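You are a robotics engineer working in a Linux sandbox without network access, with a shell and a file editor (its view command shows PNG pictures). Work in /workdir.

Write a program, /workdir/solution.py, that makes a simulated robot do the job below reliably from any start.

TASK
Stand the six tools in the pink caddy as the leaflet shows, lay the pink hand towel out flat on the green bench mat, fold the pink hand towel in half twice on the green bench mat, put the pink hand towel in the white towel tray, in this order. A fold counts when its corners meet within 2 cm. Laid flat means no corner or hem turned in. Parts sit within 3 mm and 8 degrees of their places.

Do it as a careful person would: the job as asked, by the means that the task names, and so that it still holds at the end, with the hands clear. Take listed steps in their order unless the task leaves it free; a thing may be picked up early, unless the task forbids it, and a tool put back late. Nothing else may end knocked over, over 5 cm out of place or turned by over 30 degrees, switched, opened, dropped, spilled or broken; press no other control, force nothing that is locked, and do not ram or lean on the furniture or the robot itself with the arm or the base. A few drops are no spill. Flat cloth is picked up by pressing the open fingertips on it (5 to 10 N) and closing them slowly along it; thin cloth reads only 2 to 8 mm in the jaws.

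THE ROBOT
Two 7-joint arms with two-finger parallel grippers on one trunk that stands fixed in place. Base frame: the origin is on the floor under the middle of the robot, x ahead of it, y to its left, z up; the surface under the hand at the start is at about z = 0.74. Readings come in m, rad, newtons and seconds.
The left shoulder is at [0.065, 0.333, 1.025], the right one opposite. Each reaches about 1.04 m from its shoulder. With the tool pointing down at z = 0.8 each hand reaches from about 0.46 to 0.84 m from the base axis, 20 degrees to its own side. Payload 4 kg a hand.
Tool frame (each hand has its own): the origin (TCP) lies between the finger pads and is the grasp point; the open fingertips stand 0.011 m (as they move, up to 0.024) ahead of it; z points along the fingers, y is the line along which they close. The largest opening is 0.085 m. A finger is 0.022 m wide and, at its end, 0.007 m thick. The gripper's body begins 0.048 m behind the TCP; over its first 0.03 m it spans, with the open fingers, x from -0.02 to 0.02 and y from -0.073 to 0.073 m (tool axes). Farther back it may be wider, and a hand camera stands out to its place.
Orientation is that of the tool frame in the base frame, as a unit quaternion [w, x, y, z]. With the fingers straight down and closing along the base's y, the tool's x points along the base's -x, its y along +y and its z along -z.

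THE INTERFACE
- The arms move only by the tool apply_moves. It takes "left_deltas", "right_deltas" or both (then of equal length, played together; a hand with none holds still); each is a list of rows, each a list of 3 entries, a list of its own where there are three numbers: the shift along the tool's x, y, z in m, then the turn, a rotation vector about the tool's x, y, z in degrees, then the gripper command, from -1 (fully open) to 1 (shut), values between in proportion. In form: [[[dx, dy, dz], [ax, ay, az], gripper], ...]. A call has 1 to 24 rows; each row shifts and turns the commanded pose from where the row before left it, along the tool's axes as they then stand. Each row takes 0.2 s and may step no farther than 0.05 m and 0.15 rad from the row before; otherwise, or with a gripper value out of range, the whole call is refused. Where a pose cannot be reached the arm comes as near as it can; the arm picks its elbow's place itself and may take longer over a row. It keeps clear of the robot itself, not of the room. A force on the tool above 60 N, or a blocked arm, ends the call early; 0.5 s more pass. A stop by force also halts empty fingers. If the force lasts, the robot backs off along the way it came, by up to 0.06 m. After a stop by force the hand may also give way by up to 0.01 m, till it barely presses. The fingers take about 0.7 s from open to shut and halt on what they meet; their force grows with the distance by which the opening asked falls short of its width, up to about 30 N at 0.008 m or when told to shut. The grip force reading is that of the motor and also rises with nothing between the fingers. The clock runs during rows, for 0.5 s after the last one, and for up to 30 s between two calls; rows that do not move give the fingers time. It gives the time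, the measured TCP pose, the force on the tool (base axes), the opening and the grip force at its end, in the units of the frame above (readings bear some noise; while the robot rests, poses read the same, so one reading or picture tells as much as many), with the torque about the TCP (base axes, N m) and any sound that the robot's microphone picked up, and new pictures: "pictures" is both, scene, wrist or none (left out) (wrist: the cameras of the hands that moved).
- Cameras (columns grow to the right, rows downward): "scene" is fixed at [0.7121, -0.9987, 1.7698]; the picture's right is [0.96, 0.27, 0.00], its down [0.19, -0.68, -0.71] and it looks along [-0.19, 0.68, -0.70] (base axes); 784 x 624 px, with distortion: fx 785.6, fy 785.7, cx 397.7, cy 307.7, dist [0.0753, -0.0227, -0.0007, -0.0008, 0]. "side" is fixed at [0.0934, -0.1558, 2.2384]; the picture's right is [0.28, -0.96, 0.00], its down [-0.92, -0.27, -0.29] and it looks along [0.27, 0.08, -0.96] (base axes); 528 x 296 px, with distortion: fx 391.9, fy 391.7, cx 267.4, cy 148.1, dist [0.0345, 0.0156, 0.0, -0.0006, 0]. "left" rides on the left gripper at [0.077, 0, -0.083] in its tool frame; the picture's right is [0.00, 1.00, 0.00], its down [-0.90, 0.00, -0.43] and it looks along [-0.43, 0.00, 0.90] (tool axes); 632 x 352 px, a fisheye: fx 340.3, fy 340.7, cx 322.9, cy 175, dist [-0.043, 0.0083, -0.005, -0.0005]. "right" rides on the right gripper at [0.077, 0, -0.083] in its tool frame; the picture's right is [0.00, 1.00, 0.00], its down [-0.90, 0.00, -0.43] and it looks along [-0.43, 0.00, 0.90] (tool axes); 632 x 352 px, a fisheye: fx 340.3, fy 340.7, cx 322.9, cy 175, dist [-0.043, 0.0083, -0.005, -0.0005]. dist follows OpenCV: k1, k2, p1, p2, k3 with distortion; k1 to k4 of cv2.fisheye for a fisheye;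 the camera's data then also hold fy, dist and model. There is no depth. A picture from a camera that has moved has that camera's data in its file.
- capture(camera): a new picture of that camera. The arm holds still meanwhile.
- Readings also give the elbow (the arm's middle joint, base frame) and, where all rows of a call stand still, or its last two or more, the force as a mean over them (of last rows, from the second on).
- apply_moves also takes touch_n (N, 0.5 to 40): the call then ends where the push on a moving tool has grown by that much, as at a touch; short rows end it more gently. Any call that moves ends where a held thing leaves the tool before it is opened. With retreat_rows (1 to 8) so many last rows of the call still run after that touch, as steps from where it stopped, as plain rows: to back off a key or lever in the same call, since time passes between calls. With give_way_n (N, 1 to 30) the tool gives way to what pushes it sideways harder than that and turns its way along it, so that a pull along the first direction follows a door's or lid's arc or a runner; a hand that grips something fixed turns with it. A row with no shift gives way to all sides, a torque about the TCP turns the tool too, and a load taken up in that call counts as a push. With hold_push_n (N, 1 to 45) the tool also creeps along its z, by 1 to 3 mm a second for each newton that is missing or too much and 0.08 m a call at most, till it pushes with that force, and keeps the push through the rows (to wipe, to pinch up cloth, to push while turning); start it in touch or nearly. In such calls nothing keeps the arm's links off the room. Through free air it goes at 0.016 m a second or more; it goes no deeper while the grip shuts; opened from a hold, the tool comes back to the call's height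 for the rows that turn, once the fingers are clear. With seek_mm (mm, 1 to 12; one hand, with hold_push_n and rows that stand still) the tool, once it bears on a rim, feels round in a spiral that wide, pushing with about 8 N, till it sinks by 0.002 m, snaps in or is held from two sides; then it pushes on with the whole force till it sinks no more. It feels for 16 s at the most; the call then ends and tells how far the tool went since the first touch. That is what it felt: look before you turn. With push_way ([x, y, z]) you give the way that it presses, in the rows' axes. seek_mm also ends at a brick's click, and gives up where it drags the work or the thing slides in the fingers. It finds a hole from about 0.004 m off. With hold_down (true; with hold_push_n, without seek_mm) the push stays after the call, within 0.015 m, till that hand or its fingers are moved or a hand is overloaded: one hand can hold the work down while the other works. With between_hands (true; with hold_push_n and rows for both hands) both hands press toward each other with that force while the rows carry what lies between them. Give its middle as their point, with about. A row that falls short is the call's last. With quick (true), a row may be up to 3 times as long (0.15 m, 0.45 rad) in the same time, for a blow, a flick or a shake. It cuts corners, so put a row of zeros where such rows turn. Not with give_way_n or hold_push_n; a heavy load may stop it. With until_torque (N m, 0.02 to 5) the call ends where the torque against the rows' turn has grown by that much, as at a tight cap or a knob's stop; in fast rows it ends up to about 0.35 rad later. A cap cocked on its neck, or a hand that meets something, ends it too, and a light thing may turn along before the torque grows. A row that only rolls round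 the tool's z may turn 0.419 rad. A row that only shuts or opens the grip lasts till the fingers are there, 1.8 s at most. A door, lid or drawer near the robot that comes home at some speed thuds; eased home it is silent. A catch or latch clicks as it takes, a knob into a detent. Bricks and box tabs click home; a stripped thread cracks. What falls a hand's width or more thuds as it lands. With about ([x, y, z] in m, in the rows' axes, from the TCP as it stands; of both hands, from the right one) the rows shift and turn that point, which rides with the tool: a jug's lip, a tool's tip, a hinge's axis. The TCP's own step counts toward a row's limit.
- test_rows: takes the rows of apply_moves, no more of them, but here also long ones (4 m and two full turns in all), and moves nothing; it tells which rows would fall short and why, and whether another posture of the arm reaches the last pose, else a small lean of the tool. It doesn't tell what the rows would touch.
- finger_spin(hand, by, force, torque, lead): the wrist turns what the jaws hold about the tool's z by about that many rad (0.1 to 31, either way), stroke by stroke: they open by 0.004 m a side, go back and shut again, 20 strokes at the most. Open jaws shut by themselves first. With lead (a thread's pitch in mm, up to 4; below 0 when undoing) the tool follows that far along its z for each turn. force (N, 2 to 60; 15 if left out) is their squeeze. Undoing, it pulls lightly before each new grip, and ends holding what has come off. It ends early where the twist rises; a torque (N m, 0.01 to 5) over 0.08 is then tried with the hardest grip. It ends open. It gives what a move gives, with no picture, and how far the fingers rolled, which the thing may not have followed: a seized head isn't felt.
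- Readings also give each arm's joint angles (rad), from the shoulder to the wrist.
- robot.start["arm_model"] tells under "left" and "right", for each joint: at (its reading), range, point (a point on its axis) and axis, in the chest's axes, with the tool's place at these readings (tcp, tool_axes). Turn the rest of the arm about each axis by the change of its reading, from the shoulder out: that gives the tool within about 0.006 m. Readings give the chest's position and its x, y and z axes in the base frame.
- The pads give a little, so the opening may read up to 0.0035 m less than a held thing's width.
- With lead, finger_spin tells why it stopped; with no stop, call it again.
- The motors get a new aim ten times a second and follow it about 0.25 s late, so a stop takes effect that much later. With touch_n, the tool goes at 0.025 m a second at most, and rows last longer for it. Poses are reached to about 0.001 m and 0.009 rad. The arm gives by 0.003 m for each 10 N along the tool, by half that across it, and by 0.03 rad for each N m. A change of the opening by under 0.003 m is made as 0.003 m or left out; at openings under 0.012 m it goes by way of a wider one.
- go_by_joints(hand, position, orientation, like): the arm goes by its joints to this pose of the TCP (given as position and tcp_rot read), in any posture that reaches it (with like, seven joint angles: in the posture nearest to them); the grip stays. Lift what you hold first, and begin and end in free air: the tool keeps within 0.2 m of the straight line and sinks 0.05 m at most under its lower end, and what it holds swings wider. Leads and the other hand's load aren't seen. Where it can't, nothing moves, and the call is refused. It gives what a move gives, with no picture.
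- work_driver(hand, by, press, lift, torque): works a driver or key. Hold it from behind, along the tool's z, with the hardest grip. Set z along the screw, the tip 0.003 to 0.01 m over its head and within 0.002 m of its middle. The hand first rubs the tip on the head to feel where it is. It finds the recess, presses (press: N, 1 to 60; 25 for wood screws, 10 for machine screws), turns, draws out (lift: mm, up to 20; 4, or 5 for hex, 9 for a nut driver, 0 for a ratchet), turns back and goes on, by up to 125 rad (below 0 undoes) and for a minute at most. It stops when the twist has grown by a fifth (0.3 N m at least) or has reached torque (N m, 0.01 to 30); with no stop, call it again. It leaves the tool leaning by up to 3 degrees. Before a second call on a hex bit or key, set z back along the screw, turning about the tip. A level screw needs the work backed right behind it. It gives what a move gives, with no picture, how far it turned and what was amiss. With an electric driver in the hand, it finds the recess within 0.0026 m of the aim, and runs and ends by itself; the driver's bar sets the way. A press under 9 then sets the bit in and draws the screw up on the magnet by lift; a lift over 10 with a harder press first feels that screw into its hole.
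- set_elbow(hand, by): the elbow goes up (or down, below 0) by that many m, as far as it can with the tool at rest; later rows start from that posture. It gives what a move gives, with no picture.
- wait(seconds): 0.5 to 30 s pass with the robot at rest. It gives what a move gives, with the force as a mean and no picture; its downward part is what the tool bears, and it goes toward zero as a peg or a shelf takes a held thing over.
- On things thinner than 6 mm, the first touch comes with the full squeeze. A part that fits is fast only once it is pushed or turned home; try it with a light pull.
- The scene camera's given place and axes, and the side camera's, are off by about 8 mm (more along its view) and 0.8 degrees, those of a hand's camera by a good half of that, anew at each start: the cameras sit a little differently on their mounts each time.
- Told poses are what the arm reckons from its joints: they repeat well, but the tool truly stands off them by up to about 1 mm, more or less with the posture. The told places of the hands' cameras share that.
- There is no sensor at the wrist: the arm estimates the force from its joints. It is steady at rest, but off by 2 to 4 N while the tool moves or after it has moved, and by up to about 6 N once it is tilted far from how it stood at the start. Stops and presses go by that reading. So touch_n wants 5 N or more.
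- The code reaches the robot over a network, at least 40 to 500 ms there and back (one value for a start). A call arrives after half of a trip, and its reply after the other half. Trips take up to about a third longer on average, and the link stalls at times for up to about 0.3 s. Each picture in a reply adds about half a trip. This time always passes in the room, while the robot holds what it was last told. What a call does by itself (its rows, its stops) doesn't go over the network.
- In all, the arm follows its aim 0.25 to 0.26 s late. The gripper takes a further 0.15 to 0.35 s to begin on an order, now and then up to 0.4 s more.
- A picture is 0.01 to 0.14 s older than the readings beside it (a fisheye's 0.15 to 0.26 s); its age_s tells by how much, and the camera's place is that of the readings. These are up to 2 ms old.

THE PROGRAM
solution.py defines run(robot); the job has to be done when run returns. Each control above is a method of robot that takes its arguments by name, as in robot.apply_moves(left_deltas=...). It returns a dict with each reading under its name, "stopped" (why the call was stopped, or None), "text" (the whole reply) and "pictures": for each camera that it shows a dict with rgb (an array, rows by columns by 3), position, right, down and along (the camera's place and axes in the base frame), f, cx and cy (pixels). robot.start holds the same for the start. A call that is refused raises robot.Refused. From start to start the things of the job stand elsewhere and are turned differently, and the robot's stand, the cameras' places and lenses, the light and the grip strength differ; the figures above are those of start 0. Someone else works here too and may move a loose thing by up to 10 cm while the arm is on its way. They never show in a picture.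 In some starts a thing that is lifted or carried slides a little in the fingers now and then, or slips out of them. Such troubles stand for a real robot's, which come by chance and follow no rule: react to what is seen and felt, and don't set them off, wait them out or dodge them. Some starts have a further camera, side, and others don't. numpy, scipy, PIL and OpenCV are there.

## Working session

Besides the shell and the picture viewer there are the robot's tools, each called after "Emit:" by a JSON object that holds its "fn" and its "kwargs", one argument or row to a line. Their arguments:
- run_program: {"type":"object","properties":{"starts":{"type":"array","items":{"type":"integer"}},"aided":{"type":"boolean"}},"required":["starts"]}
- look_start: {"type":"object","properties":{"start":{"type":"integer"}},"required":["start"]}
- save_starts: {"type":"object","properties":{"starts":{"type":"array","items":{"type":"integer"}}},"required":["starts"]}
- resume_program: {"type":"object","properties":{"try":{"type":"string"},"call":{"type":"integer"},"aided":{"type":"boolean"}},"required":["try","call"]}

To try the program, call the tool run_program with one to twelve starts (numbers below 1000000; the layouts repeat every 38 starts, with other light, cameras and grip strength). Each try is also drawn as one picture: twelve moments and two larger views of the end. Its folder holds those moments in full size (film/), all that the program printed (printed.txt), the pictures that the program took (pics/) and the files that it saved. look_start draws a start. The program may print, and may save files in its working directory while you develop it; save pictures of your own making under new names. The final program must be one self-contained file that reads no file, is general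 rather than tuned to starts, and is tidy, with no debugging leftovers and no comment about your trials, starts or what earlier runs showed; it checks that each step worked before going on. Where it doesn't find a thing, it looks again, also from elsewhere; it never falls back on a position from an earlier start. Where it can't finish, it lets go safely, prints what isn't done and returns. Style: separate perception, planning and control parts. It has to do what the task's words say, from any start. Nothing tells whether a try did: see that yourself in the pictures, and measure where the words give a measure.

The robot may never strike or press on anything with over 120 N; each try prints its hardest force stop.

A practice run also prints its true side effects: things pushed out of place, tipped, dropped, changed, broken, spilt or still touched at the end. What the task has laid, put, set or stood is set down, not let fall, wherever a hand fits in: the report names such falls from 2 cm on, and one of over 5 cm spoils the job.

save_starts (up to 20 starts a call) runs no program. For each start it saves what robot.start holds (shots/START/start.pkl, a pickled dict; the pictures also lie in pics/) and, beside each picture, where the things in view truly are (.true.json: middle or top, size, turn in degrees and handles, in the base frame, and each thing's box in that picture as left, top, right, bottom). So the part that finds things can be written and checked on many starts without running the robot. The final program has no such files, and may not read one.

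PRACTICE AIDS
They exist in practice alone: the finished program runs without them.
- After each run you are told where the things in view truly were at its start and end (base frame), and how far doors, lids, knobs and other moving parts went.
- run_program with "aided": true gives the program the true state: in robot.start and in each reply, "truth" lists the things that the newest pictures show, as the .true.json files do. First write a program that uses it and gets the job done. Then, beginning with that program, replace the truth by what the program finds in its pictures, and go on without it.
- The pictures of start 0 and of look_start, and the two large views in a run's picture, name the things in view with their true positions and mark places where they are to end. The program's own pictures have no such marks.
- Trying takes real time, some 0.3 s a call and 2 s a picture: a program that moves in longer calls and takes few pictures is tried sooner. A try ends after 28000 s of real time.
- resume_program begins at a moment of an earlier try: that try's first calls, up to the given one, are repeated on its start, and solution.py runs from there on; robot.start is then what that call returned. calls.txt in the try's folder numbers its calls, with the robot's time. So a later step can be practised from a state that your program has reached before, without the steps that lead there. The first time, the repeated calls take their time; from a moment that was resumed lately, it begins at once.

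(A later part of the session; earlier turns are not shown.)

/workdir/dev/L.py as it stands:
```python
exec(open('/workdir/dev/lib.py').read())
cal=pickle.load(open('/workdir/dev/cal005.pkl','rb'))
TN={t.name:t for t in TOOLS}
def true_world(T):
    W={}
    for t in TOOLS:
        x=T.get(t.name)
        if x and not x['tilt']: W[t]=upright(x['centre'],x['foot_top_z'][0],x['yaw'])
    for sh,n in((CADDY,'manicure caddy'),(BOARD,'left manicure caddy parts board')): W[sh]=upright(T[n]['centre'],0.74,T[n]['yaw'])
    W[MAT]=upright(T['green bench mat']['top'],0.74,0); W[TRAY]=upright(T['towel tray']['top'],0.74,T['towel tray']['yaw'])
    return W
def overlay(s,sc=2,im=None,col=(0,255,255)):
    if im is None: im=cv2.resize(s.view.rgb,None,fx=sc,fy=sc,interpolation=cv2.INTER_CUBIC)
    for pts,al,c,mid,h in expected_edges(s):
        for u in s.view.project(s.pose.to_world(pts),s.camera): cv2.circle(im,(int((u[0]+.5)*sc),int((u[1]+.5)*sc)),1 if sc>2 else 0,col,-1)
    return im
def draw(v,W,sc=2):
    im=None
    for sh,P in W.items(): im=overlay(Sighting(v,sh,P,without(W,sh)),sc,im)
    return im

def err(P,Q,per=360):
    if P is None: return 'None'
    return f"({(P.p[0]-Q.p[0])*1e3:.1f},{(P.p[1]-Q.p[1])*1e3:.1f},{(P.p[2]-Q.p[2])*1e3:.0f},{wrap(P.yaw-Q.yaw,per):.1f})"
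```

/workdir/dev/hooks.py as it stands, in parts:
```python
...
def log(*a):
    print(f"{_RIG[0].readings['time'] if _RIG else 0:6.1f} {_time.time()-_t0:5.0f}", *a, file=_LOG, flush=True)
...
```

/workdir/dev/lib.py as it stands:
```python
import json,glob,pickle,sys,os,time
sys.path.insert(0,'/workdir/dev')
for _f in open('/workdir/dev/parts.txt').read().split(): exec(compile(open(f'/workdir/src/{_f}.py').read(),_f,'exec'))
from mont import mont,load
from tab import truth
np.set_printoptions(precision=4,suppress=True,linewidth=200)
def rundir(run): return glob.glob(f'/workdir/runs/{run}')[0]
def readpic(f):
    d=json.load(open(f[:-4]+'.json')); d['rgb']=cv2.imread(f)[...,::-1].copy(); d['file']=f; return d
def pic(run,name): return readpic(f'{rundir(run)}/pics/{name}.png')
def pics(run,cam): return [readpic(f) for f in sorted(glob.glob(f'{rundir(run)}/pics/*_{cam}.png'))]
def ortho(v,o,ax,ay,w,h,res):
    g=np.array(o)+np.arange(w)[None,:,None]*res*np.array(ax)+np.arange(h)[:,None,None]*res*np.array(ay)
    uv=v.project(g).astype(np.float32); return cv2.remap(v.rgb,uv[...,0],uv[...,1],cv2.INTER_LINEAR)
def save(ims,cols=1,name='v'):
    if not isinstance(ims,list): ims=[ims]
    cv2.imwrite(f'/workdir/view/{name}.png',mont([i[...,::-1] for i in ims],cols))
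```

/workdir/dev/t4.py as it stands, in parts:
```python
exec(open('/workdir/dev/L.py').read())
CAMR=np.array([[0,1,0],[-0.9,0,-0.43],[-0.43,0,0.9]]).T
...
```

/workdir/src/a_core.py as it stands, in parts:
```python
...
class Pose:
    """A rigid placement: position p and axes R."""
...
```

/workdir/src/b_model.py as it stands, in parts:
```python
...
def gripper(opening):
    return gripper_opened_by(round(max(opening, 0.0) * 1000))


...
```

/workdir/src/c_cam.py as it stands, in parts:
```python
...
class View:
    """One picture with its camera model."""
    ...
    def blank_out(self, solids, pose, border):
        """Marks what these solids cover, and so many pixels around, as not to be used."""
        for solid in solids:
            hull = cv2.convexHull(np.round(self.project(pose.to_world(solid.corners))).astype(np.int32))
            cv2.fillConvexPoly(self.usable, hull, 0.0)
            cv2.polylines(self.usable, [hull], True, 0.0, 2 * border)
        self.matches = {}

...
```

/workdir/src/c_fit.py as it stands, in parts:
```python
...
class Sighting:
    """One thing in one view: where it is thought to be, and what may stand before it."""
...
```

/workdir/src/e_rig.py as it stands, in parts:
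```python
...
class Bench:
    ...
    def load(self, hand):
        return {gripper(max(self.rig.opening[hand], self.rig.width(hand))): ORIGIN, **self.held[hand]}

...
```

Emit:
{"fn": "run_program", "kwargs": {
  "starts": [0,1,2,3,4,5,6,7],
  "aided": true
}}

```text
start 0: the program crashed; ended at 361 s after 149 calls; force stops 0; side effects: none; picture: runs/007_start0/film.png
truly, at the start (base frame, m): manicure caddy middle [0.533, 0.343, 0.76], turned -109.0 degrees; almond oil bottle middle [0.381, 0.247, 0.784], turned -99.0 degrees; shine block middle [0.368, 0.167, 0.789], turned -99.0 degrees; glass nail file middle [0.375, 0.206, 0.806], turned -99.0 degrees; dusting brush middle [0.293, 0.296, 0.789], turned 137.0 degrees; corrector pen middle [0.39, 0.287, 0.8], turned -99.0 degrees; balm stick middle [0.395, 0.327, 0.781], turned -99.0 degrees; pink hand towel middle [0.462, -0.126, 0.759], its own corners [[0.44, -0.096, 0.743], [0.394, -0.217, 0.743], [0.635, -0.175, 0.743], [0.504, 0.025, 0.745]], 44% lying open; green bench mat top [0.488, -0.07, 0.74], turned -90.0 degrees; towel tray top [0.527, -0.32, 0.744], turned -100.0 degrees; left manicure caddy parts board middle [0.385, 0.267, 0.752], turned -99.0 degrees; white towel tray middle [0.527, -0.32, 0.755], turned -100.0 degrees
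truly, at the end (base frame, m): manicure caddy middle [0.533, 0.343, 0.76], turned -109.0 degrees; almond oil bottle middle [0.565, 0.433, 0.792], turned -109.0 degrees; shine block middle [0.551, 0.395, 0.797], turned -109.0 degrees; glass nail file middle [0.375, 0.206, 0.806], turned -99.0 degrees; dusting brush middle [0.293, 0.298, 0.789], turned 138.0 degrees; corrector pen middle [0.389, 0.287, 0.8], turned -99.0 degrees; balm stick middle [0.394, 0.327, 0.781], turned -99.0 degrees; pink hand towel middle [0.462, -0.126, 0.759], its own corners [[0.44, -0.096, 0.743], [0.394, -0.217, 0.743], [0.635, -0.175, 0.743], [0.504, 0.025, 0.745]], 44% lying open; green bench mat top [0.488, -0.07, 0.74], turned -90.0 degrees; towel tray top [0.527, -0.32, 0.744], turned -100.0 degrees; left manicure caddy parts board middle [0.385, 0.268, 0.752], turned -99.0 degrees; white towel tray middle [0.527, -0.32, 0.755], turned -100.0 degrees
SETBACK the dusting brush is not rightly between the pads
SETBACK the dusting brush is not rightly between the pads
SETBACK the dusting brush is not rightly between the pads
SETBACK the dusting brush is not rightly between the pads
SETBACK the dusting brush is not rightly between the pads
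SETBACK the dusting brush is not rightly between the pads
Traceback (most recent call last):
  File "solution.py", line 1509, in run
    CaddyJob(bench).run()
    ~~~~~~~~~~~~~~~~~~~^^
  File "solution.py", line 1503, in run
    self.stand(tool)
    ~~~~~~~~~~^^^^^^
  File "solution.py", line 1489, in stand
    raise trouble
  File "solution.py", line 1481, in stand
    self.pick(tool, plan[0])
    ~~~~~~~~~^^^^^^^^^^^^^^^
  File "solution.py", line 1397, in pick
    raise Setback(f"the {tool.name} is not rightly between the pads")
<run_path>.Setback: the dusting brush is not rightly between the pads

start 1: the program crashed; ended at 467 s after 142 calls; force stops 0; side effects: none; picture: runs/007_start1/film.png
truly, at the start (base frame, m): manicure caddy middle [0.704, 0.212, 0.76], turned -62.0 degrees; almond oil bottle middle [0.503, 0.072, 0.78], turned 151.0 degrees; shine block middle [0.565, 0.293, 0.785], turned -59.0 degrees; glass nail file middle [0.508, 0.148, 0.806], turned -90.0 degrees; dusting brush middle [0.449, 0.173, 0.789], turned 29.0 degrees; corrector pen middle [0.509, 0.23, 0.8], turned -90.0 degrees; balm stick middle [0.508, 0.27, 0.781], turned -90.0 degrees; pink hand towel middle [0.581, -0.135, 0.756], its own corners [[0.567, -0.107, 0.743], [0.521, -0.209, 0.743], [0.729, -0.183, 0.743], [0.679, 0.009, 0.745]], 47% lying open; green bench mat top [0.638, -0.12, 0.74], turned -90.0 degrees; towel tray top [0.624, -0.375, 0.744], turned -110.0 degrees; left manicure caddy parts board middle [0.508, 0.21, 0.752], turned -90.0 degrees; white towel tray middle [0.624, -0.375, 0.755], turned -110.0 degrees
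truly, at the end (base frame, m): manicure caddy middle [0.704, 0.212, 0.76], turned -62.0 degrees; almond oil bottle middle [0.659, 0.295, 0.792], turned 149.0 degrees; shine block middle [0.672, 0.27, 0.818], turned 28.0 degrees; glass nail file middle [0.508, 0.148, 0.806], turned -90.0 degrees; dusting brush middle [0.449, 0.172, 0.789], turned 28.0 degrees; corrector pen middle [0.509, 0.23, 0.8], turned -90.0 degrees; balm stick middle [0.508, 0.27, 0.781], turned -90.0 degrees; pink hand towel middle [0.581, -0.135, 0.756], its own corners [[0.567, -0.107, 0.743], [0.521, -0.209, 0.743], [0.729, -0.183, 0.743], [0.679, 0.009, 0.745]], 47% lying open; green bench mat top [0.638, -0.12, 0.74], turned -90.0 degrees; towel tray top [0.624, -0.375, 0.744], turned -110.0 degrees; left manicure caddy parts board middle [0.508, 0.21, 0.752], turned -90.0 degrees; white towel tray middle [0.624, -0.375, 0.755], turned -110.0 degrees
SETBACK the dusting brush is not rightly between the pads
SETBACK the dusting brush is not rightly between the pads
SETBACK the dusting brush is not rightly between the pads
SETBACK the dusting brush is not rightly between the pads
SETBACK something has been moved
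SETBACK something has been moved
Traceback (most recent call last):
  File "solution.py", line 1509, in run
    CaddyJob(bench).run()
    ~~~~~~~~~~~~~~~~~~~^^
  File "solution.py", line 1503, in run
    self.stand(tool)
    ~~~~~~~~~~^^^^^^
  File "solution.py", line 1489, in stand
    raise trouble
  File "solution.py", line 1481, in stand
    self.pick(tool, plan[0])
    ~~~~~~~~~^^^^^^^^^^^^^^^
  File "solution.py", line 1382, in pick
    raise Setback("something has been moved")
<run_path>.Setback: something has been moved

start 2: the program crashed; ended at 402 s after 143 calls; force stops 0; side effects: none; picture: runs/007_start2/film.png
truly, at the start (base frame, m): manicure caddy middle [0.634, 0.36, 0.76], turned 92.0 degrees; almond oil bottle middle [0.563, 0.181, 0.78], turned 1.0 degrees; shine block middle [0.45, 0.292, 0.785], turned 38.0 degrees; glass nail file middle [0.508, 0.248, 0.806], turned -90.0 degrees; dusting brush middle [0.558, 0.289, 0.789], turned 0.0 degrees; corrector pen middle [0.509, 0.33, 0.8], turned -90.0 degrees; balm stick middle [0.508, 0.37, 0.781], turned -90.0 degrees; pink hand towel middle [0.6, -0.009, 0.756], its own corners [[0.589, 0.02, 0.743], [0.533, -0.082, 0.743], [0.734, -0.068, 0.743], [0.705, 0.129, 0.745]], 44% lying open; green bench mat top [0.638, -0.02, 0.74], turned -90.0 degrees; towel tray top [0.631, -0.383, 0.744], turned -94.0 degrees; left manicure caddy parts board middle [0.508, 0.31, 0.752], turned -90.0 degrees; white towel tray middle [0.631, -0.383, 0.755], turned -94.0 degrees
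truly, at the end (base frame, m): manicure caddy middle [0.634, 0.36, 0.76], turned 92.0 degrees; almond oil bottle middle [0.638, 0.265, 0.792], turned 3.0 degrees; shine block middle [0.637, 0.293, 0.818], turned 2.0 degrees; glass nail file middle [0.508, 0.248, 0.806], turned -90.0 degrees; dusting brush middle [0.557, 0.289, 0.789], turned 0.0 degrees; corrector pen middle [0.509, 0.33, 0.8], turned -90.0 degrees; balm stick middle [0.508, 0.37, 0.781], turned -90.0 degrees; pink hand towel middle [0.6, -0.009, 0.756], its own corners [[0.589, 0.02, 0.743], [0.533, -0.082, 0.743], [0.734, -0.068, 0.743], [0.705, 0.129, 0.745]], 44% lying open; green bench mat top [0.638, -0.02, 0.74], turned -90.0 degrees; towel tray top [0.631, -0.383, 0.744], turned -94.0 degrees; left manicure caddy parts board middle [0.508, 0.31, 0.752], turned -90.0 degrees; white towel tray middle [0.631, -0.383, 0.755], turned -94.0 degrees; manicure caddy leaflet middle [0.952, 0.085, 0.873], turned -80.0 degrees
SETBACK the dusting brush is not rightly between the pads
SETBACK the dusting brush is not rightly between the pads
SETBACK the dusting brush is not rightly between the pads
SETBACK the dusting brush is not rightly between the pads
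SETBACK something has been moved
SETBACK the dusting brush is not rightly between the pads
Traceback (most recent call last):
  File "solution.py", line 1509, in run
    CaddyJob(bench).run()
    ~~~~~~~~~~~~~~~~~~~^^
  File "solution.py", line 1503, in run
    self.stand(tool)
    ~~~~~~~~~~^^^^^^
  File "solution.py", line 1489, in stand
    raise trouble
  File "solution.py", line 1481, in stand
    self.pick(tool, plan[0])
    ~~~~~~~~~^^^^^^^^^^^^^^^
  File "solution.py", line 1397, in pick
    raise Setback(f"the {tool.name} is not rightly between the pads")
<run_path>.Setback: the dusting brush is not rightly between the pads

start 3: the program crashed; ended at 443 s after 150 calls; force stops 0; side effects: none; picture: runs/007_start3/film.png
truly, at the start (base frame, m): manicure caddy middle [0.706, 0.182, 0.76], turned 149.0 degrees; almond oil bottle middle [0.453, 0.327, 0.78], turned 55.0 degrees; shine block middle [0.527, 0.119, 0.789], turned -86.0 degrees; glass nail file middle [0.524, 0.159, 0.806], turned -86.0 degrees; dusting brush middle [0.563, 0.326, 0.789], turned 120.0 degrees; corrector pen middle [0.52, 0.241, 0.8], turned -86.0 degrees; balm stick middle [0.516, 0.281, 0.781], turned -86.0 degrees; pink hand towel middle [0.632, -0.148, 0.756], its own corners [[0.62, -0.109, 0.743], [0.563, -0.224, 0.743], [0.741, -0.284, 0.743], [0.751, -0.019, 0.746]], 49% lying open; green bench mat top [0.638, -0.12, 0.74], turned -90.0 degrees; towel tray top [0.656, -0.426, 0.744], turned -115.0 degrees; left manicure caddy parts board middle [0.52, 0.221, 0.752], turned -86.0 degrees; white towel tray middle [0.656, -0.426, 0.755], turned -115.0 degrees
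truly, at the end (base frame, m): manicure caddy middle [0.706, 0.182, 0.76], turned 149.0 degrees; almond oil bottle middle [0.787, 0.134, 0.792], turned 53.0 degrees; shine block middle [0.753, 0.154, 0.797], turned 149.0 degrees; glass nail file middle [0.524, 0.159, 0.806], turned -86.0 degrees; dusting brush middle [0.562, 0.329, 0.789], turned 125.0 degrees; corrector pen middle [0.52, 0.241, 0.8], turned -86.0 degrees; balm stick middle [0.516, 0.28, 0.781], turned -86.0 degrees; pink hand towel middle [0.632, -0.148, 0.756], its own corners [[0.62, -0.109, 0.743], [0.563, -0.224, 0.743], [0.741, -0.284, 0.743], [0.751, -0.019, 0.746]], 49% lying open; green bench mat top [0.638, -0.12, 0.74], turned -90.0 degrees; towel tray top [0.656, -0.426, 0.744], turned -115.0 degrees; left manicure caddy parts board middle [0.52, 0.221, 0.752], turned -86.0 degrees; white towel tray middle [0.656, -0.426, 0.755], turned -115.0 degrees
SETBACK the dusting brush is not rightly between the pads
SETBACK the dusting brush is not rightly between the pads
SETBACK the dusting brush is not rightly between the pads
SETBACK the dusting brush is not rightly between the pads
SETBACK the dusting brush is not rightly between the pads
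SETBACK the dusting brush is not rightly between the pads
Traceback (most recent call last):
  File "solution.py", line 1509, in run
    CaddyJob(bench).run()
    ~~~~~~~~~~~~~~~~~~~^^
  File "solution.py", line 1503, in run
    self.stand(tool)
    ~~~~~~~~~~^^^^^^
  File "solution.py", line 1489, in stand
    raise trouble
  File "solution.py", line 1481, in stand
    self.pick(tool, plan[0])
    ~~~~~~~~~^^^^^^^^^^^^^^^
  File "solution.py", line 1397, in pick
    raise Setback(f"the {tool.name} is not rightly between the pads")
<run_path>.Setback: the dusting brush is not rightly between the pads

start 4: the program crashed; ended at 114 s after 35 calls; force stops 0; side effects: none; picture: runs/007_start4/film.png
truly, at the start (base frame, m): manicure caddy middle [0.609, 0.422, 0.76], turned 173.0 degrees; almond oil bottle middle [0.35, 0.253, 0.78], turned -128.0 degrees; shine block middle [0.427, 0.246, 0.789], turned -87.0 degrees; glass nail file middle [0.425, 0.286, 0.806], turned -87.0 degrees; dusting brush middle [0.417, 0.451, 0.793], turned -87.0 degrees; corrector pen middle [0.422, 0.368, 0.8], turned -87.0 degrees; balm stick middle [0.419, 0.408, 0.781], turned -87.0 degrees; pink hand towel middle [0.513, -0.022, 0.759], its own corners [[0.512, 0.018, 0.743], [0.422, -0.074, 0.743], [0.625, -0.108, 0.743], [0.646, 0.084, 0.744]], 40% lying open; green bench mat top [0.538, 0.03, 0.74], turned -90.0 degrees; towel tray top [0.492, -0.213, 0.744], turned -98.0 degrees; left manicure caddy parts board middle [0.422, 0.348, 0.752], turned -87.0 degrees; white towel tray middle [0.492, -0.213, 0.755], turned -98.0 degrees
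truly, at the end (base frame, m): manicure caddy middle [0.609, 0.422, 0.76], turned 173.0 degrees; almond oil bottle middle [0.614, 0.504, 0.753], turned -25.0 degrees; shine block middle [0.427, 0.246, 0.789], turned -87.0 degrees; glass nail file middle [0.425, 0.286, 0.806], turned -87.0 degrees; dusting brush middle [0.417, 0.451, 0.793], turned -87.0 degrees; corrector pen middle [0.422, 0.368, 0.8], turned -87.0 degrees; balm stick middle [0.419, 0.408, 0.781], turned -87.0 degrees; pink hand towel middle [0.513, -0.022, 0.759], its own corners [[0.512, 0.018, 0.743], [0.422, -0.074, 0.743], [0.625, -0.108, 0.743], [0.646, 0.084, 0.744]], 40% lying open; green bench mat top [0.538, 0.03, 0.74], turned -90.0 degrees; towel tray top [0.492, -0.213, 0.744], turned -98.0 degrees; white towel tray middle [0.492, -0.213, 0.755], turned -98.0 degrees; left manicure caddy parts board middle [0.422, 0.348, 0.752], turned -87.0 degrees; manicure caddy leaflet middle [0.898, 0.119, 0.873], turned -73.0 degrees
SETBACK the left hand has no clear way
SETBACK the left hand has no clear way
SETBACK the left hand has no clear way
SETBACK the left hand has no clear way
SETBACK the left hand has no clear way
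SETBACK the left hand has no clear way
Traceback (most recent call last):
  File "solution.py", line 1509, in run
    CaddyJob(bench).run()
    ~~~~~~~~~~~~~~~~~~~^^
  File "solution.py", line 1503, in run
    self.stand(tool)
    ~~~~~~~~~~^^^^^^
  File "solution.py", line 1489, in stand
    raise trouble
  File "solution.py", line 1470, in stand
    self.start_afresh(tool)
    ~~~~~~~~~~~~~~~~~^^^^^^
  File "solution.py", line 1494, in start_afresh
    self.find_holders()
    ~~~~~~~~~~~~~~~~~^^
  File "solution.py", line 1329, in find_holders
    self.bench.search(self.hand, both, self.places_to_look(), "caddy or the board")
    ~~~~~~~~~~~~~~~~~^^^^^^^^^^^^^^^^^^^^^^^^^^^^^^^^^^^^^^^^^^^^^^^^^^^^^^^^^^^^^^
  File "solution.py", line 1278, in search
    view = self.look_at(hand, target, yaw, 0.42, 12)
  File "solution.py", line 1259, in look_at
    self.travel(hand, pose)
    ~~~~~~~~~~~^^^^^^^^^^^^
  File "solution.py", line 1237, in travel
    raise Setback(f"the {hand} hand has no clear way")
<run_path>.Setback: the left hand has no clear way

start 5: the program crashed; ended at 641 s after 237 calls; force stops 0; side effects: none; picture: runs/007_start5/film.png
truly, at the start (base frame, m): manicure caddy middle [0.732, 0.298, 0.76], turned 70.0 degrees; almond oil bottle middle [0.576, 0.391, 0.78], turned -121.0 degrees; shine block middle [0.502, 0.172, 0.785], turned -177.0 degrees; glass nail file middle [0.571, 0.16, 0.806], turned -92.0 degrees; dusting brush middle [0.578, 0.325, 0.793], turned -92.0 degrees; corrector pen middle [0.576, 0.242, 0.8], turned -92.0 degrees; balm stick middle [0.576, 0.282, 0.781], turned -92.0 degrees; pink hand towel middle [0.614, -0.074, 0.759], its own corners [[0.59, -0.046, 0.743], [0.582, -0.171, 0.743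], [0.776, -0.061, 0.743], [0.604, 0.065, 0.765]], 38% lying open; green bench mat top [0.688, -0.07, 0.74], turned -90.0 degrees; towel tray top [0.65, -0.36, 0.744], turned -91.0 degrees; left manicure caddy parts board middle [0.574, 0.222, 0.752], turned -92.0 degrees
truly, at the end (base frame, m): manicure caddy middle [0.732, 0.298, 0.76], turned 70.0 degrees; almond oil bottle middle [0.72, 0.253, 0.791], turned 70.0 degrees; shine block middle [0.502, 0.172, 0.785], turned -177.0 degrees; glass nail file middle [0.571, 0.16, 0.806], turned -92.0 degrees; dusting brush middle [0.578, 0.325, 0.793], turned -92.0 degrees; corrector pen middle [0.576, 0.242, 0.8], turned -92.0 degrees; balm stick middle [0.576, 0.282, 0.781], turned -92.0 degrees; pink hand towel middle [0.614, -0.074, 0.759], its own corners [[0.59, -0.046, 0.743], [0.582, -0.171, 0.743], [0.776, -0.061, 0.743], [0.604, 0.065, 0.765]], 38% lying open; green bench mat top [0.688, -0.07, 0.74], turned -90.0 degrees; towel tray top [0.65, -0.36, 0.744], turned -91.0 degrees; white towel tray middle [0.65, -0.36, 0.755], turned -91.0 degrees; left manicure caddy parts board middle [0.574, 0.222, 0.752], turned -92.0 degrees
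SETBACK the almond oil bottle does not go into its socket
SETBACK the almond oil bottle was not found
SETBACK the almond oil bottle was not found
SETBACK the almond oil bottle was not found
SETBACK the almond oil bottle was not found
SETBACK the almond oil bottle was not found
Traceback (most recent call last):
  File "solution.py", line 1509, in run
    CaddyJob(bench).run()
    ~~~~~~~~~~~~~~~~~~~^^
  File "solution.py", line 1503, in run
    self.stand(tool)
    ~~~~~~~~~~^^^^^^
  File "solution.py", line 1489, in stand
    raise trouble
  File "solution.py", line 1470, in stand
    self.start_afresh(tool)
    ~~~~~~~~~~~~~~~~~^^^^^^
  File "solution.py", line 1495, in start_afresh
    self.find_tools()
    ~~~~~~~~~~~~~~~^^
  File "solution.py", line 1362, in find_tools
    raise Setback(f"the {missing[0].name} was not found")
<run_path>.Setback: the almond oil bottle was not found

start 6: the program crashed; ended at 666 s after 257 calls; force stops 0; side effects: none; picture: runs/007_start6/film.png
truly, at the start (base frame, m): manicure caddy middle [0.671, 0.234, 0.76], turned 93.0 degrees; almond oil bottle middle [0.482, 0.196, 0.784], turned -99.0 degrees; shine block middle [0.525, 0.085, 0.785], turned 136.0 degrees; glass nail file middle [0.476, 0.155, 0.806], turned -99.0 degrees; dusting brush middle [0.56, 0.175, 0.789], turned 121.0 degrees; corrector pen middle [0.49, 0.236, 0.8], turned -99.0 degrees; balm stick middle [0.495, 0.276, 0.781], turned -99.0 degrees; pink hand towel middle [0.63, -0.191, 0.758], its own corners [[0.618, -0.17, 0.743], [0.57, -0.269, 0.744], [0.768, -0.222, 0.743], [0.676, -0.076, 0.758]], 38% lying open; green bench mat top [0.638, -0.12, 0.74], turned -90.0 degrees; towel tray top [0.626, -0.44, 0.744],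 turned -91.0 degrees; left manicure caddy parts board middle [0.486, 0.217, 0.752], turned -99.0 degrees; white towel tray middle [0.626, -0.44, 0.755], turned -91.0 degrees
truly, at the end (base frame, m): manicure caddy middle [0.671, 0.234, 0.76], turned 93.0 degrees; almond oil bottle middle [0.676, 0.139, 0.792], turned -87.0 degrees; shine block middle [0.667, 0.217, 0.792], turned 103.0 degrees; glass nail file middle [0.476, 0.155, 0.806], turned -99.0 degrees; dusting brush middle [0.56, 0.175, 0.789], turned 121.0 degrees; corrector pen middle [0.49, 0.236, 0.8], turned -99.0 degrees; balm stick middle [0.495, 0.276, 0.781], turned -99.0 degrees; pink hand towel middle [0.63, -0.191, 0.758], its own corners [[0.618, -0.17, 0.743], [0.57, -0.269, 0.744], [0.768, -0.222, 0.743], [0.676, -0.076, 0.758]], 38% lying open; green bench mat top [0.638, -0.12, 0.74], turned -90.0 degrees; towel tray top [0.626, -0.44, 0.744], turned -91.0 degrees; white towel tray middle [0.626, -0.44, 0.755], turned -91.0 degrees; left manicure caddy parts board middle [0.485, 0.217, 0.752], turned -99.0 degrees
SETBACK the shine block does not go into its socket
SETBACK the shine block was not found
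SETBACK the shine block was not found
SETBACK the shine block was not found
SETBACK the shine block was not found
SETBACK the shine block was not found
Traceback (most recent call last):
  File "solution.py", line 1509, in run
    CaddyJob(bench).run()
    ~~~~~~~~~~~~~~~~~~~^^
  File "solution.py", line 1503, in run
    self.stand(tool)
    ~~~~~~~~~~^^^^^^
  File "solution.py", line 1489, in stand
    raise trouble
  File "solution.py", line 1470, in stand
    self.start_afresh(tool)
    ~~~~~~~~~~~~~~~~~^^^^^^
  File "solution.py", line 1495, in start_afresh
    self.find_tools()
    ~~~~~~~~~~~~~~~^^
  File "solution.py", line 1362, in find_tools
    raise Setback(f"the {missing[0].name} was not found")
<run_path>.Setback: the shine block was not found

start 7: the program crashed; ended at 422 s after 150 calls; force stops 0; side effects: none; picture: runs/007_start7/film.png
truly, at the start (base frame, m): manicure caddy middle [0.675, 0.449, 0.76], turned -104.0 degrees; almond oil bottle middle [0.449, 0.415, 0.78], turned -90.0 degrees; shine block middle [0.452, 0.342, 0.785], turned 103.0 degrees; glass nail file middle [0.508, 0.348, 0.806], turned -90.0 degrees; dusting brush middle [0.56, 0.452, 0.789], turned 18.0 degrees; corrector pen middle [0.509, 0.43, 0.8], turned -90.0 degrees; balm stick middle [0.508, 0.47, 0.781], turned -90.0 degrees; pink hand towel middle [0.617, 0.053, 0.758], its own corners [[0.597, 0.086, 0.743], [0.569, -0.037, 0.743], [0.775, 0.042, 0.743], [0.624, 0.177, 0.746]], 36% lying open; green bench mat top [0.638, 0.08, 0.74], turned -90.0 degrees; towel tray top [0.659, -0.255, 0.744], turned -98.0 degrees; left manicure caddy parts board middle [0.508, 0.41, 0.752], turned -90.0 degrees
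truly, at the end (base frame, m): manicure caddy middle [0.675, 0.449, 0.76], turned -104.0 degrees; almond oil bottle middle [0.698, 0.541, 0.792], turned -102.0 degrees; shine block middle [0.689, 0.502, 0.797], turned 166.0 degrees; glass nail file middle [0.508, 0.348, 0.806], turned -90.0 degrees; dusting brush middle [0.56, 0.451, 0.789], turned 18.0 degrees; corrector pen middle [0.509, 0.43, 0.8], turned -90.0 degrees; balm stick middle [0.508, 0.47, 0.781], turned -90.0 degrees; pink hand towel middle [0.617, 0.053, 0.758], its own corners [[0.597, 0.086, 0.743], [0.569, -0.037, 0.743], [0.775, 0.042, 0.743], [0.624, 0.177, 0.746]], 36% lying open; green bench mat top [0.638, 0.08, 0.74], turned -90.0 degrees; towel tray top [0.659, -0.255, 0.744], turned -98.0 degrees; left manicure caddy parts board middle [0.508, 0.41, 0.752], turned -90.0 degrees; white towel tray middle [0.659, -0.255, 0.755], turned -98.0 degrees
SETBACK the dusting brush is not rightly between the pads
SETBACK the dusting brush is not rightly between the pads
SETBACK the dusting brush is not rightly between the pads
SETBACK the dusting brush is not rightly between the pads
SETBACK the dusting brush is not rightly between the pads
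SETBACK the dusting brush is not rightly between the pads
Traceback (most recent call last):
  File "solution.py", line 1509, in run
    CaddyJob(bench).run()
    ~~~~~~~~~~~~~~~~~~~^^
  File "solution.py", line 1503, in run
    self.stand(tool)
    ~~~~~~~~~~^^^^^^
  File "solution.py", line 1489, in stand
    raise trouble
  File "solution.py", line 1481, in stand
    self.pick(tool, plan[0])
    ~~~~~~~~~^^^^^^^^^^^^^^^
  File "solution.py", line 1397, in pick
    raise Setback(f"the {tool.name} is not rightly between the pads")
<run_path>.Setback: the dusting brush is not rightly between the pads
```

```bash
cd /workdir; cat > dev/lg.sh <<'E'
#!/bin/bash
# lg.sh run from to : compact log between call numbers
awk -v a="#$2" -v b="#$3" '$3==a{p=1} p{print} $3==b{exit}' /workdir/runs/$1/log.txt | sed -E 's/^ +//; s/ +/ /g; s/ z \[0\. 0\. 1\.\]//; s/ tilt 0//; s/stopped in row ([0-9]+).*/STOP\1/; s/0\.([0-9]{3})/.\1/g' | grep -v " capture " | cut -d' ' -f1,3- | cut -c1-${4:-250}
E
chmod +x dev/lg.sh; dev/lg.sh 007_start5 16 48; echo; dev/lg.sh 007_start1 33 56
```

```text
59.5 #16 go_by | l [.5746, .3866, .9271] e=[0.5 0.1 0.1] [0.1 0.1 0.1] F=[-0.4, -0.3, -0.9] w=.0853 gf=0.0 
59.5 track parts board 45 / 46 [-1.1 0.2 -8.1] [.5729 .221 0.74 ] yaw -93.0 TRUE [.574, .222, .752] yaw -92.0 z [0.74, .764]
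59.5 track almond oil bottle 61 / 156 [-0.4 -0.4 0. ] [.5765 .3909 0.74 ] yaw 0.0 TRUE [.576, .391, 0.78] yaw -121.0 z [0.74, 0.82]
59.5 track shine block 0 / 0 [0. 0. 0.] [.5011 .1719 0.74 ] yaw 92.7 TRUE [.502, .172, .785] yaw -177.0 z [0.74, 0.83]
59.5 track dusting brush 45 / 114 [ -1. 1.1 -12. ] [.5778 .3252 .744 ] yaw -93.2 TRUE [.578, .325, .793] yaw -92.0 z [.744, .843]
59.5 track glass nail file 0 / 0 [0. 0. 0.] [.5712 .1593 .744 ] yaw -92.5 TRUE [.571, 0.16, .806] yaw -92.0 z [.744, .869]
59.5 track balm stick 27 / 50 [-0.5 0. 12.8] [.576 .2818 .744 ] yaw -91.8 TRUE [.576, .282, .781] yaw -92.0 z [.744, .818]
59.5 track corrector pen 0 / 0 [0. 0. 0.] [.5743 .2416 .744 ] yaw -92.6 TRUE [.576, .242, 0.8] yaw -92.0 z [.744, .856]
61.7 #18 apply 1 | l [.5746, .3865, .9269] e=[ 0.5 -0. -0.1] [0.1 0.1 0.1] F=[-0.4, -0.3, -0.9] w=.0296 gf=0.1 
63.1 #19 apply 4 | l [.5771, .3918, .8545] e=[ 0.2 0.5 -0.4] [ 0.1 0.1 -0. ] F=[-1.6, -1.7, 0.2] w=.0296 gf=0.1 
63.1 track almond oil bottle 64 / 156 [-1.1 -0.4 -0. ] [.5757 .3909 0.74 ] yaw -0.0 TRUE [.576, .391, 0.78] yaw -121.0 z [0.74, 0.82]
66.0 #21 apply 10 {'touch_n': 9} | l [.575, .3909, .8139] e=[-0.7 -0. -0.9] [-0.1 0.1 0.1] F=[-0.5, -1.5, -1.3] w=.0296 gf=0.1 
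69.0 #22 apply 7 | l [.5753, .3907, .8142] e=[-0.4 -0.2 -0.6] [0.1 0.1 0.1] F=[-0.4, -1.5, -1.3] w=.016 gf=34.4 
70.2 #23 apply 3 | l [.5752, .3908, .844] e=[-0.1 0.1 -0.2] [ 0. 0. -0.] F=[-0.6, -1.6, -1.2] w=.016 gf=34.6 
72.1 #24 apply 6 | l [.5749, .3911, .9749] e=[-0.3 0.3 -0.3] [-0.2 0. -0.1] F=[-0.2, -0.9, -1.6] w=.016 gf=34.4 
74.7 #25 go_by | l [.6981, .2084, .9749] e=[-0. -0.3 -0.3] [-0. -0.2 0.3] F=[0.5, -0.9, -1.3] w=.016 gf=35.2 
74.7 held almond oil bottle 19 / 52 change [-8.2 -0.4 -0.9] [ 4.8 -2.9 0. ] now [-.0087 -.0004 .0733] world [.7016 .2166 .9016] yaw 8.9 z [-.038 -.093 .995] centre [.7001 .2128 .9414] TRUE [.698, .209, .942] yaw -112.0 z [.901, .982]
74.7 track caddy 131 / 154 [ 0.6 -0. 0.5] [.7323 .2979 0.74 ] yaw 69.4 TRUE [.732, .298, 0.76] yaw 70.0 z [0.74, 0.78]
76.9 #27 apply 6 | l [.6984, .2072, .8661] e=[ 0.1 -0.5 0.3] [ 0.2 -0.2 -0.2] F=[0.9, -1.4, -0.6] w=.016 gf=34.6 
76.9 held almond oil bottle 8 / 34 change [-9.6 -0. -0.8] [ 6.2 -3.6 -0. ] now [-.0182 -.0004 .0725] world [.7027 .2176 .7922] yaw 9.4 z [-.046 -.119 .992] centre [.7008 .2129 .8319] TRUE [.697, .204, .832] yaw -111.0 tilt 5 z [.791, .873]
76.9 track caddy 84 / 112 [ 0.8 1.3 -1.4] [.7332 .2992 0.74 ] yaw 69.3 TRUE [.732, .298, 0.76] yaw 70.0 z [0.74, 0.78]
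79.5 #29 apply 12 {'touch_n': 8} | l [.6994, .2089, .8536] e=[0. 0. 0.] [0. 0. 0.] F=[-0.3, -0.8, -1.6] w=.016 gf=34.9 STOP7
85.4 #30 apply 4 {'hold_push_n': 12, 'seek_mm': 4} | l [.6991, 0.2, .8537] e=[0. 0. 0.] [0. 0. 0.] F=[1.0, -1.9, 3.4] w=.016 gf=34.9 ['the left tool went since the first touch: [-.0006, -.0091, .0001]']
86.4 #31 apply 2 | l [.6968, .2008, .8607] e=[0. 0. 0.] [0. 0. 0.] F=[0.3, -1.4, -1.7] w=.016 gf=34.9 
88.2 #32 apply 6 | l [.6986, .2086, .9748] e=[-0.4 -0.5 0. ] [-0.1 0.1 0.3] F=[-0.6, -0.9, -0.7] w=.016 gf=35.3 
88.2 held almond oil bottle 11 / 29 change [-14.2 -0. -3.7] [11.2 -6.5 -0. ] now [-.0228 -.0004 .0696] world [.7044 .2232 .9033] yaw 8.4 z [-.079 -.207 .975] centre [.7013 .215 .9423] TRUE [.698, .207, .941] yaw -109.0 tilt 1 z [.901, .981]
88.2 track caddy 132 / 183 [-0.1 -1.8 -0. ] [.733 .2974 0.74 ] yaw 69.3 TRUE [.732, .298, 0.76] yaw 70.0 z [0.74, 0.78]
90.7 #34 apply 7 | l [.6999, .2082, .8659] e=[ 0.4 -0.9 0.7] [ 0.5 0.1 -0.1] F=[0.0, -1.2, -0.5] w=.016 gf=35.3 
90.7 held almond oil bottle 8 / 28 change [ 0.1 0.1 -0.1] [-0.1 0.1 -0. ] now [-.0227 -.0003 .0695] world [.7002 .2074 .7927] yaw 9.6 z [-.004 .007 1. ] centre [0.7 .2076 .8327] TRUE [.696, .199, .833] yaw -108.0 tilt 14 z [.791, .875]
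90.7 track caddy 38 / 65 [-0. 1.3 4.7] [.733 .2987 0.74 ] yaw 69.6 TRUE [.732, .298, 0.76] yaw 70.0 z [0.74, 0.78]
93.1 #36 apply 12 {'touch_n': 8} | l [.6999, 0.21, .8533] e=[0. 0. 0.] [0. 0. 0.] F=[-0.5, -0.7, -0.3] w=.016 gf=34.4 STOP7
110.3 #37 apply 4 {'hold_push_n': 12, 'seek_mm': 4} | l [.6994, .2139, .8523] e=[0. 0. 0.] [0. 0. 0.] F=[0.5, 0.0, 7.3] w=.016 gf=35.1 ['the left tool went since the first touch: [-.0004, .004, -.0007]']
111.4 #38 apply 2 | l [.6979, .2135, .8585] e=[0. 0. 0.] [0. 0. 0.] F=[-0.7, -1.8, -2.1] w=.0155 gf=34.4 
113.4 #39 apply 6 | l [.6995, .2102, .9747] e=[-0.4 -0. 0.5] [-0.1 0.2 0.2] F=[-0.2, -0.7, -1.2] w=.0155 gf=35.4 
113.4 held almond oil bottle 6 / 28 change [ 0.3 -0. -0.2] [-0.4 0.2 0. ] now [-.0225 -.0004 .0694] world [.6993 .2092 .9017] yaw 9.3 z [.005 0.01 1. ] centre [.6995 .2096 .9417] TRUE [.696, .201, .942] yaw -108.0 tilt 15 z [0.9, .984]
113.4 track caddy 87 / 137 [ -1.2 -1.1 -11.7] [.7318 .2977 0.74 ] yaw 68.9 TRUE [.732, .298, 0.76] yaw 70.0 z [0.74, 0.78]
115.6 #41 apply 6 | l [.6978, .2093, .8671] e=[ 0.2 -0.3 1.9] [ 0.1 0.1 -0.1] F=[-0.7, 0.1, 0.1] w=.0155 gf=34.7 
115.6 held almond oil bottle 8 / 29 change [0.4 0. 0. ] [-0.2 0.1 -0. ] now [-.0224 -.0004 .0696] world [.6977 .2083 .794 ] yaw 9.0 z [.001 .006 1. ] centre [.6977 .2085 .834 ] TRUE [.694, 0.2, .834] yaw -109.0 tilt 15 z [.792, .876]
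115.6 track caddy 39 / 65 [1.3 1.3 1.8] [.7331 .299 0.74 ] yaw 69.0 TRUE [.732, .298, 0.76] yaw 70.0 z [0.74, 0.78]
118.2 #43 apply 12 {'touch_n': 8} | l [.699, .2107, .8529] e=[0. 0. 0.] [0. 0. 0.] F=[-1.6, -0.6, -0.2] w=.0155 gf=34.9 STOP8
135.5 #44 apply 4 {'hold_push_n': 12, 'seek_mm': 4} | l [.6982, .2078, .8533] e=[0. 0. 0.] [0. 0. 0.] F=[1.7, -1.2, 7.2] w=.016 gf=34.5 ['the left tool went since the first touch: [-.0009, -.0032, .0005]']
136.5 #45 apply 2 | l [.6955, .2082, .8597] e=[0. 0. 0.] [0. 0. 0.] F=[0.4, -0.4, -1.5] w=.0155 gf=35.9 
136.5 SETBACK the almond oil bottle does not go into its socket
137.7 #46 apply 3 | l [.696, .208, .9269] e=[ 0.5 -0.2 -0.2] [-0.2 0. 0.1] F=[-1.0, -0.8, -2.4] w=.0155 gf=34.7 
139.5 #47 apply 1 | l [.696, .2078, .9271] e=[ 0.5 -0.4 0. ] [-0. -0. 0.2] F=[-1.3, -0.9, -1.4] w=.0848 gf=0.1 
146.0 #48 go_by | l [.667, .2579, 1.0628] e=[ 0.1 -0.1 -0. ] [-0. -0.1 0.2] F=[0.5, -0.8, -0.6] w=.0848 gf=0.0 

96.5 track almond oil bottle 68 / 110 [ 0.2 0.2 -0. ] [.6589 .2948 .752 ] yaw -61.9 TRUE [.659, .295, .792] yaw 149.0 z [.752, .832]
96.5 plan shine block (Grip(turn=0, pitch=0, height=.054), 180)
99.5 #34 go_by | l [.5603, .2896, .927] e=[-0.5 -0.2 0. ] [ 0.1 -0.2 -0.1] F=[-0.1, 0.9, -0.4] w=.0852 gf=0.1 
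99.5 track parts board 130 / 137 [-1.1 0.4 0.3] [.5065 .2096 0.74 ] yaw -90.5 TRUE [.508, 0.21, .752] yaw -90.0 z [0.74, .764]
99.5 track almond oil bottle 72 / 108 [-0.4 -1.1 -0. ] [.6585 .2937 .752 ] yaw -61.9 TRUE [.659, .295, .792] yaw 149.0 z [.752, .832]
99.5 track shine block 118 / 120 [-0.8 0. 0.8] [.5647 .2926 0.74 ] yaw 30.1 TRUE [.565, .293, .785] yaw -59.0 z [0.74, 0.83]
99.5 track dusting brush 0 / 0 [0. 0. 0.] [.4492 .1733 0.74 ] yaw 33.6 TRUE [.449, .173, .789] yaw 29.0 z [0.74, .839]
99.5 track glass nail file 0 / 0 [0. 0. 0.] [.5074 .1473 .744 ] yaw -90.3 TRUE [.508, .148, .806] yaw -90.0 z [.744, .869]
99.5 track balm stick 57 / 89 [-0.7 0. 62.3] [.5073 .2698 .744 ] yaw -86.9 TRUE [.508, 0.27, .781] yaw -90.0 z [.744, .818]
99.5 track corrector pen 36 / 121 [ -0.6 -0.2 -20.6] [.5067 .2291 .744 ] yaw -91.7 TRUE [.509, 0.23, 0.8] yaw -90.0 z [.744, .856]
102.1 #36 apply 1 | l [.5607, .2898, .9264] e=[-0.1 -0. -0.6] [ 0. -0.1 -0.1] F=[0.7, 0.6, -0.8] w=.0376 gf=0.1 
103.8 #37 apply 4 | l [.5644, .2926, .8635] e=[-0.3 -0. -0.6] [ 0. 0. -0.] F=[0.4, 0.5, 1.1] w=.0376 gf=0.0 
103.8 track shine block 114 / 118 [-0.1 -0.1 -1. ] [.5647 .2926 0.74 ] yaw 30.0 TRUE [.565, .293, .785] yaw -59.0 z [0.74, 0.83]
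107.6 #39 apply 11 {'touch_n': 9} | l [.565, .293, .8168] e=[ 0.3 0.4 -0.6] [ 0. -0.1 -0.1] F=[1.1, -1.2, 1.3] w=.0376 gf=0.1 
110.3 #40 apply 7 | l [.565, .293, .817] e=[ 0.3 0.4 -0.4] [ 0. -0.1 -0.1] F=[1.1, -1.7, 1.3] w=.0192 gf=23.7 
111.8 #41 apply 3 | l [.565, .293, .847] e=[0. 0. 0.] [ 0.1 0. -0. ] F=[-0.1, -0.2, 0.5] w=.0192 gf=23.2 
114.0 #42 apply 6 | l [.5646, .2928, .9777] e=[-0.4 -0.2 -0.3] [-0.1 -0. 0. ] F=[0.4, 0.0, -1.1] w=.0188 gf=23.5 
119.6 #43 go_by | l [.677, .2602, .9778] e=[-0.3 0.4 -0.2] [0. 0. 0.4] F=[-0.5, 0.8, -0.6] w=.0188 gf=23.2 
119.6 held shine block 47 / 71 change [-17.1 -0.6 16.4] [-0.2 -4.1 0.8] now [-.0166 -.0006 .0934] world [.6698 .2751 .8844] yaw 118.5 z [ .031 -.065 .997] centre [.6712 .2722 .9293] TRUE [.677, 0.26, .944] yaw 28.0 z [.899, .989]
119.6 track caddy 172 / 181 [0.1 0.3 0.9] [.7035 .2111 0.74 ] yaw -61.8 TRUE [.704, .212, 0.76] yaw -62.0 z [0.74, 0.78]
122.8 #45 apply 7 | l [.6823, .2507, .8874] e=[ 0.5 -0.1 1.1] [0.1 0.1 0.1] F=[0.2, -0.8, 0.2] w=.0188 gf=23.4 
122.8 held shine block 49 / 70 change [-0.8 0.2 0. ] [ 0. 0.1 -0.1] now [-.0174 -.0004 .0934] world [.6777 .2601 .793 ] yaw 118.0 z [-.002 .004 1. ] centre [.6776 .2602 .838 ] TRUE [.683, .248, .853] yaw 27.0 tilt 4 z [.807, .899]
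122.8 track caddy 125 / 152 [-0.1 0.2 -2.1] [.7035 .2113 0.74 ] yaw -62.0 TRUE [.704, .212, 0.76] yaw -62.0 z [0.74, 0.78]
126.8 #47 apply 12 {'touch_n': 8} | l [.6824, .2505, .8588] e=[0. 0. 0.] [0. 0. 0.] F=[-0.1, 0.9, 0.4] w=.0188 gf=23.6 STOP11
128.8 #48 apply 4 {'touch_n': 20} | l [.6828, .2504, .8588] e=[0. 0. 0.] [0. 0. 0.] F=[0.0, 0.7, 0.4] w=.0188 gf=23.4 STOP4
130.4 #49 apply 3 | l [.6821, .2506, .8858] e=[-0.7 0.2 -0.6] [0. 0. 0.] F=[0.7, 0.0, -0.5] w=.0188 gf=23.0 
132.6 #50 apply 6 | l [.6821, .2502, .995] e=[-0.3 0.1 -0.4] [0.1 0.1 0. ] F=[-0.5, 0.1, -1.1] w=.0188 gf=23.1 
132.6 held shine block 49 / 70 change [ 0.1 -0.4 0.1] [-0.1 0.3 0.4] now [-.0173 -.0008 .0934] world [.6778 0.26 .9006] yaw 118.4 z [-.006 .005 1. ] centre [.6776 .2602 .9456] TRUE [.684, .248, .961] yaw 27.0 tilt 4 z [.915, 1.007]
132.6 track caddy 210 / 221 [ 0.6 -0.2 2.6] [.704 .2111 0.74 ] yaw -61.8 TRUE [.704, .212, 0.76] yaw -62.0 z [0.74, 0.78]
135.5 #52 apply 6 | l [.6824, .2496, .8856] e=[-0.4 0.3 -0.8] [-0.1 -0.1 -0.2] F=[-0.3, 1.6, 0.2] w=.0188 gf=23.0 
135.5 held shine block 78 / 91 change [ 2.8 0.5 19.7] [ 0.2 2. -0.1] now [-.0145 -.0003 .1131] world [.6787 .256 .7718] yaw 118.3 z [-.011 .032 .999] centre [.6782 .2575 .8168] TRUE [.684, .247, .852] yaw 27.0 tilt 4 z [.807, .898]
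135.5 track caddy 119 / 135 [-0.4 -0. -1.8] [.7037 .211 0.74 ] yaw -61.9 TRUE [.704, .212, 0.76] yaw -62.0 z [0.74, 0.78]
140.0 #54 apply 14 {'touch_n': 8} | l [.6821, .2499, .8625] e=[-0.6 0.5 -1. ] [-0.1 -0.1 0.2] F=[1.0, 0.5, -1.0] w=.0188 gf=23.5 
142.2 #55 apply 4 | l [.6821, .2499, .8629] e=[-0.6 0.5 -0.6] [-0.1 -0.1 0.2] F=[0.9, 0.6, -0.9] w=.0332 gf=0.1 
143.7 #56 apply 3 | l [.682, .2501, .9236] e=[-0.1 0.2 -0.4] [ 0. -0. -0.] F=[0.9, -1.2, 0.0] w=.0332 gf=0.1 
```

```bash
cd /workdir && cat >> dev/L.py <<'E'

def mkview(src):
    p,me,g,w,H=src; v=View(p,me,g)
    if H is not None: v.blank_out(gripper(w).solids[:6],Pose(*H),3)
    return v
def helds(pat):
    for f in sorted(glob.glob(f'/workdir/runs/{pat}_held.pkl')):
        d=pickle.load(open(f,'rb')); d['f']=f.split('/')[-2][:12]+'/'+f.split('/')[-1][:4]; d['tool']=TN[d['tool']]; d['held']=Pose(*d['held']); d['hand']=Pose(*d['hand']); yield d
E
cat > dev/t5.py <<'E'
exec(open('/workdir/dev/L.py').read())
ims=[];seen=set()
for d in helds('007_start*/*'):
    key=(d['f'][:10],d['tool'].name)
    if key in seen or (d['tool'].name!='shine block' and key[0][-1] not in '56'): continue
    seen.add(key); v=mkview(d['view']); im=overlay(Sighting(v,d['tool'],d['hand']@d['held']),4)
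    im=cv2.resize(im[400:1408,1000:1600],None,fx=.5,fy=.5,interpolation=cv2.INTER_AREA); cv2.putText(im,d['f'],(2,14),0,.5,(255,255,0)); ims.append(im)
save(ims,4)
E
python3 dev/t5.py; grep -h "gf=[123]" runs/007_start[0137]/log.txt | grep "apply 7" | sed 's/.*w=/w=/' | tr '\n' ';' 
```

```text
w=0.0161 gf=17.8  ;w=0.0196 gf=16.2  ;w=0.0244 gf=27.2  ;w=0.0244 gf=26.8  ;w=0.0244 gf=27.3  ;w=0.0244 gf=26.9  ;w=0.0239 gf=27.0  ;w=0.0244 gf=26.8  ;w=0.0192 gf=23.7  ;w=0.0188 gf=23.4  ;w=0.016 gf=25.0  ;w=0.0196 gf=16.1  ;w=0.022 gf=24.5  ;w=0.0224 gf=23.2  ;w=0.022 gf=24.5  ;w=0.022 gf=24.4  ;w=0.022 gf=24.1  ;w=0.0228 gf=24.2  ;w=0.016 gf=19.8  ;w=0.0194 gf=18.1  ;w=0.0228 gf=21.8  ;w=0.0224 gf=25.9  ;w=0.0224 gf=26.2  ;w=0.0224 gf=26.7  ;w=0.0224 gf=25.8  ;w=0.0224 gf=26.2  ;
```

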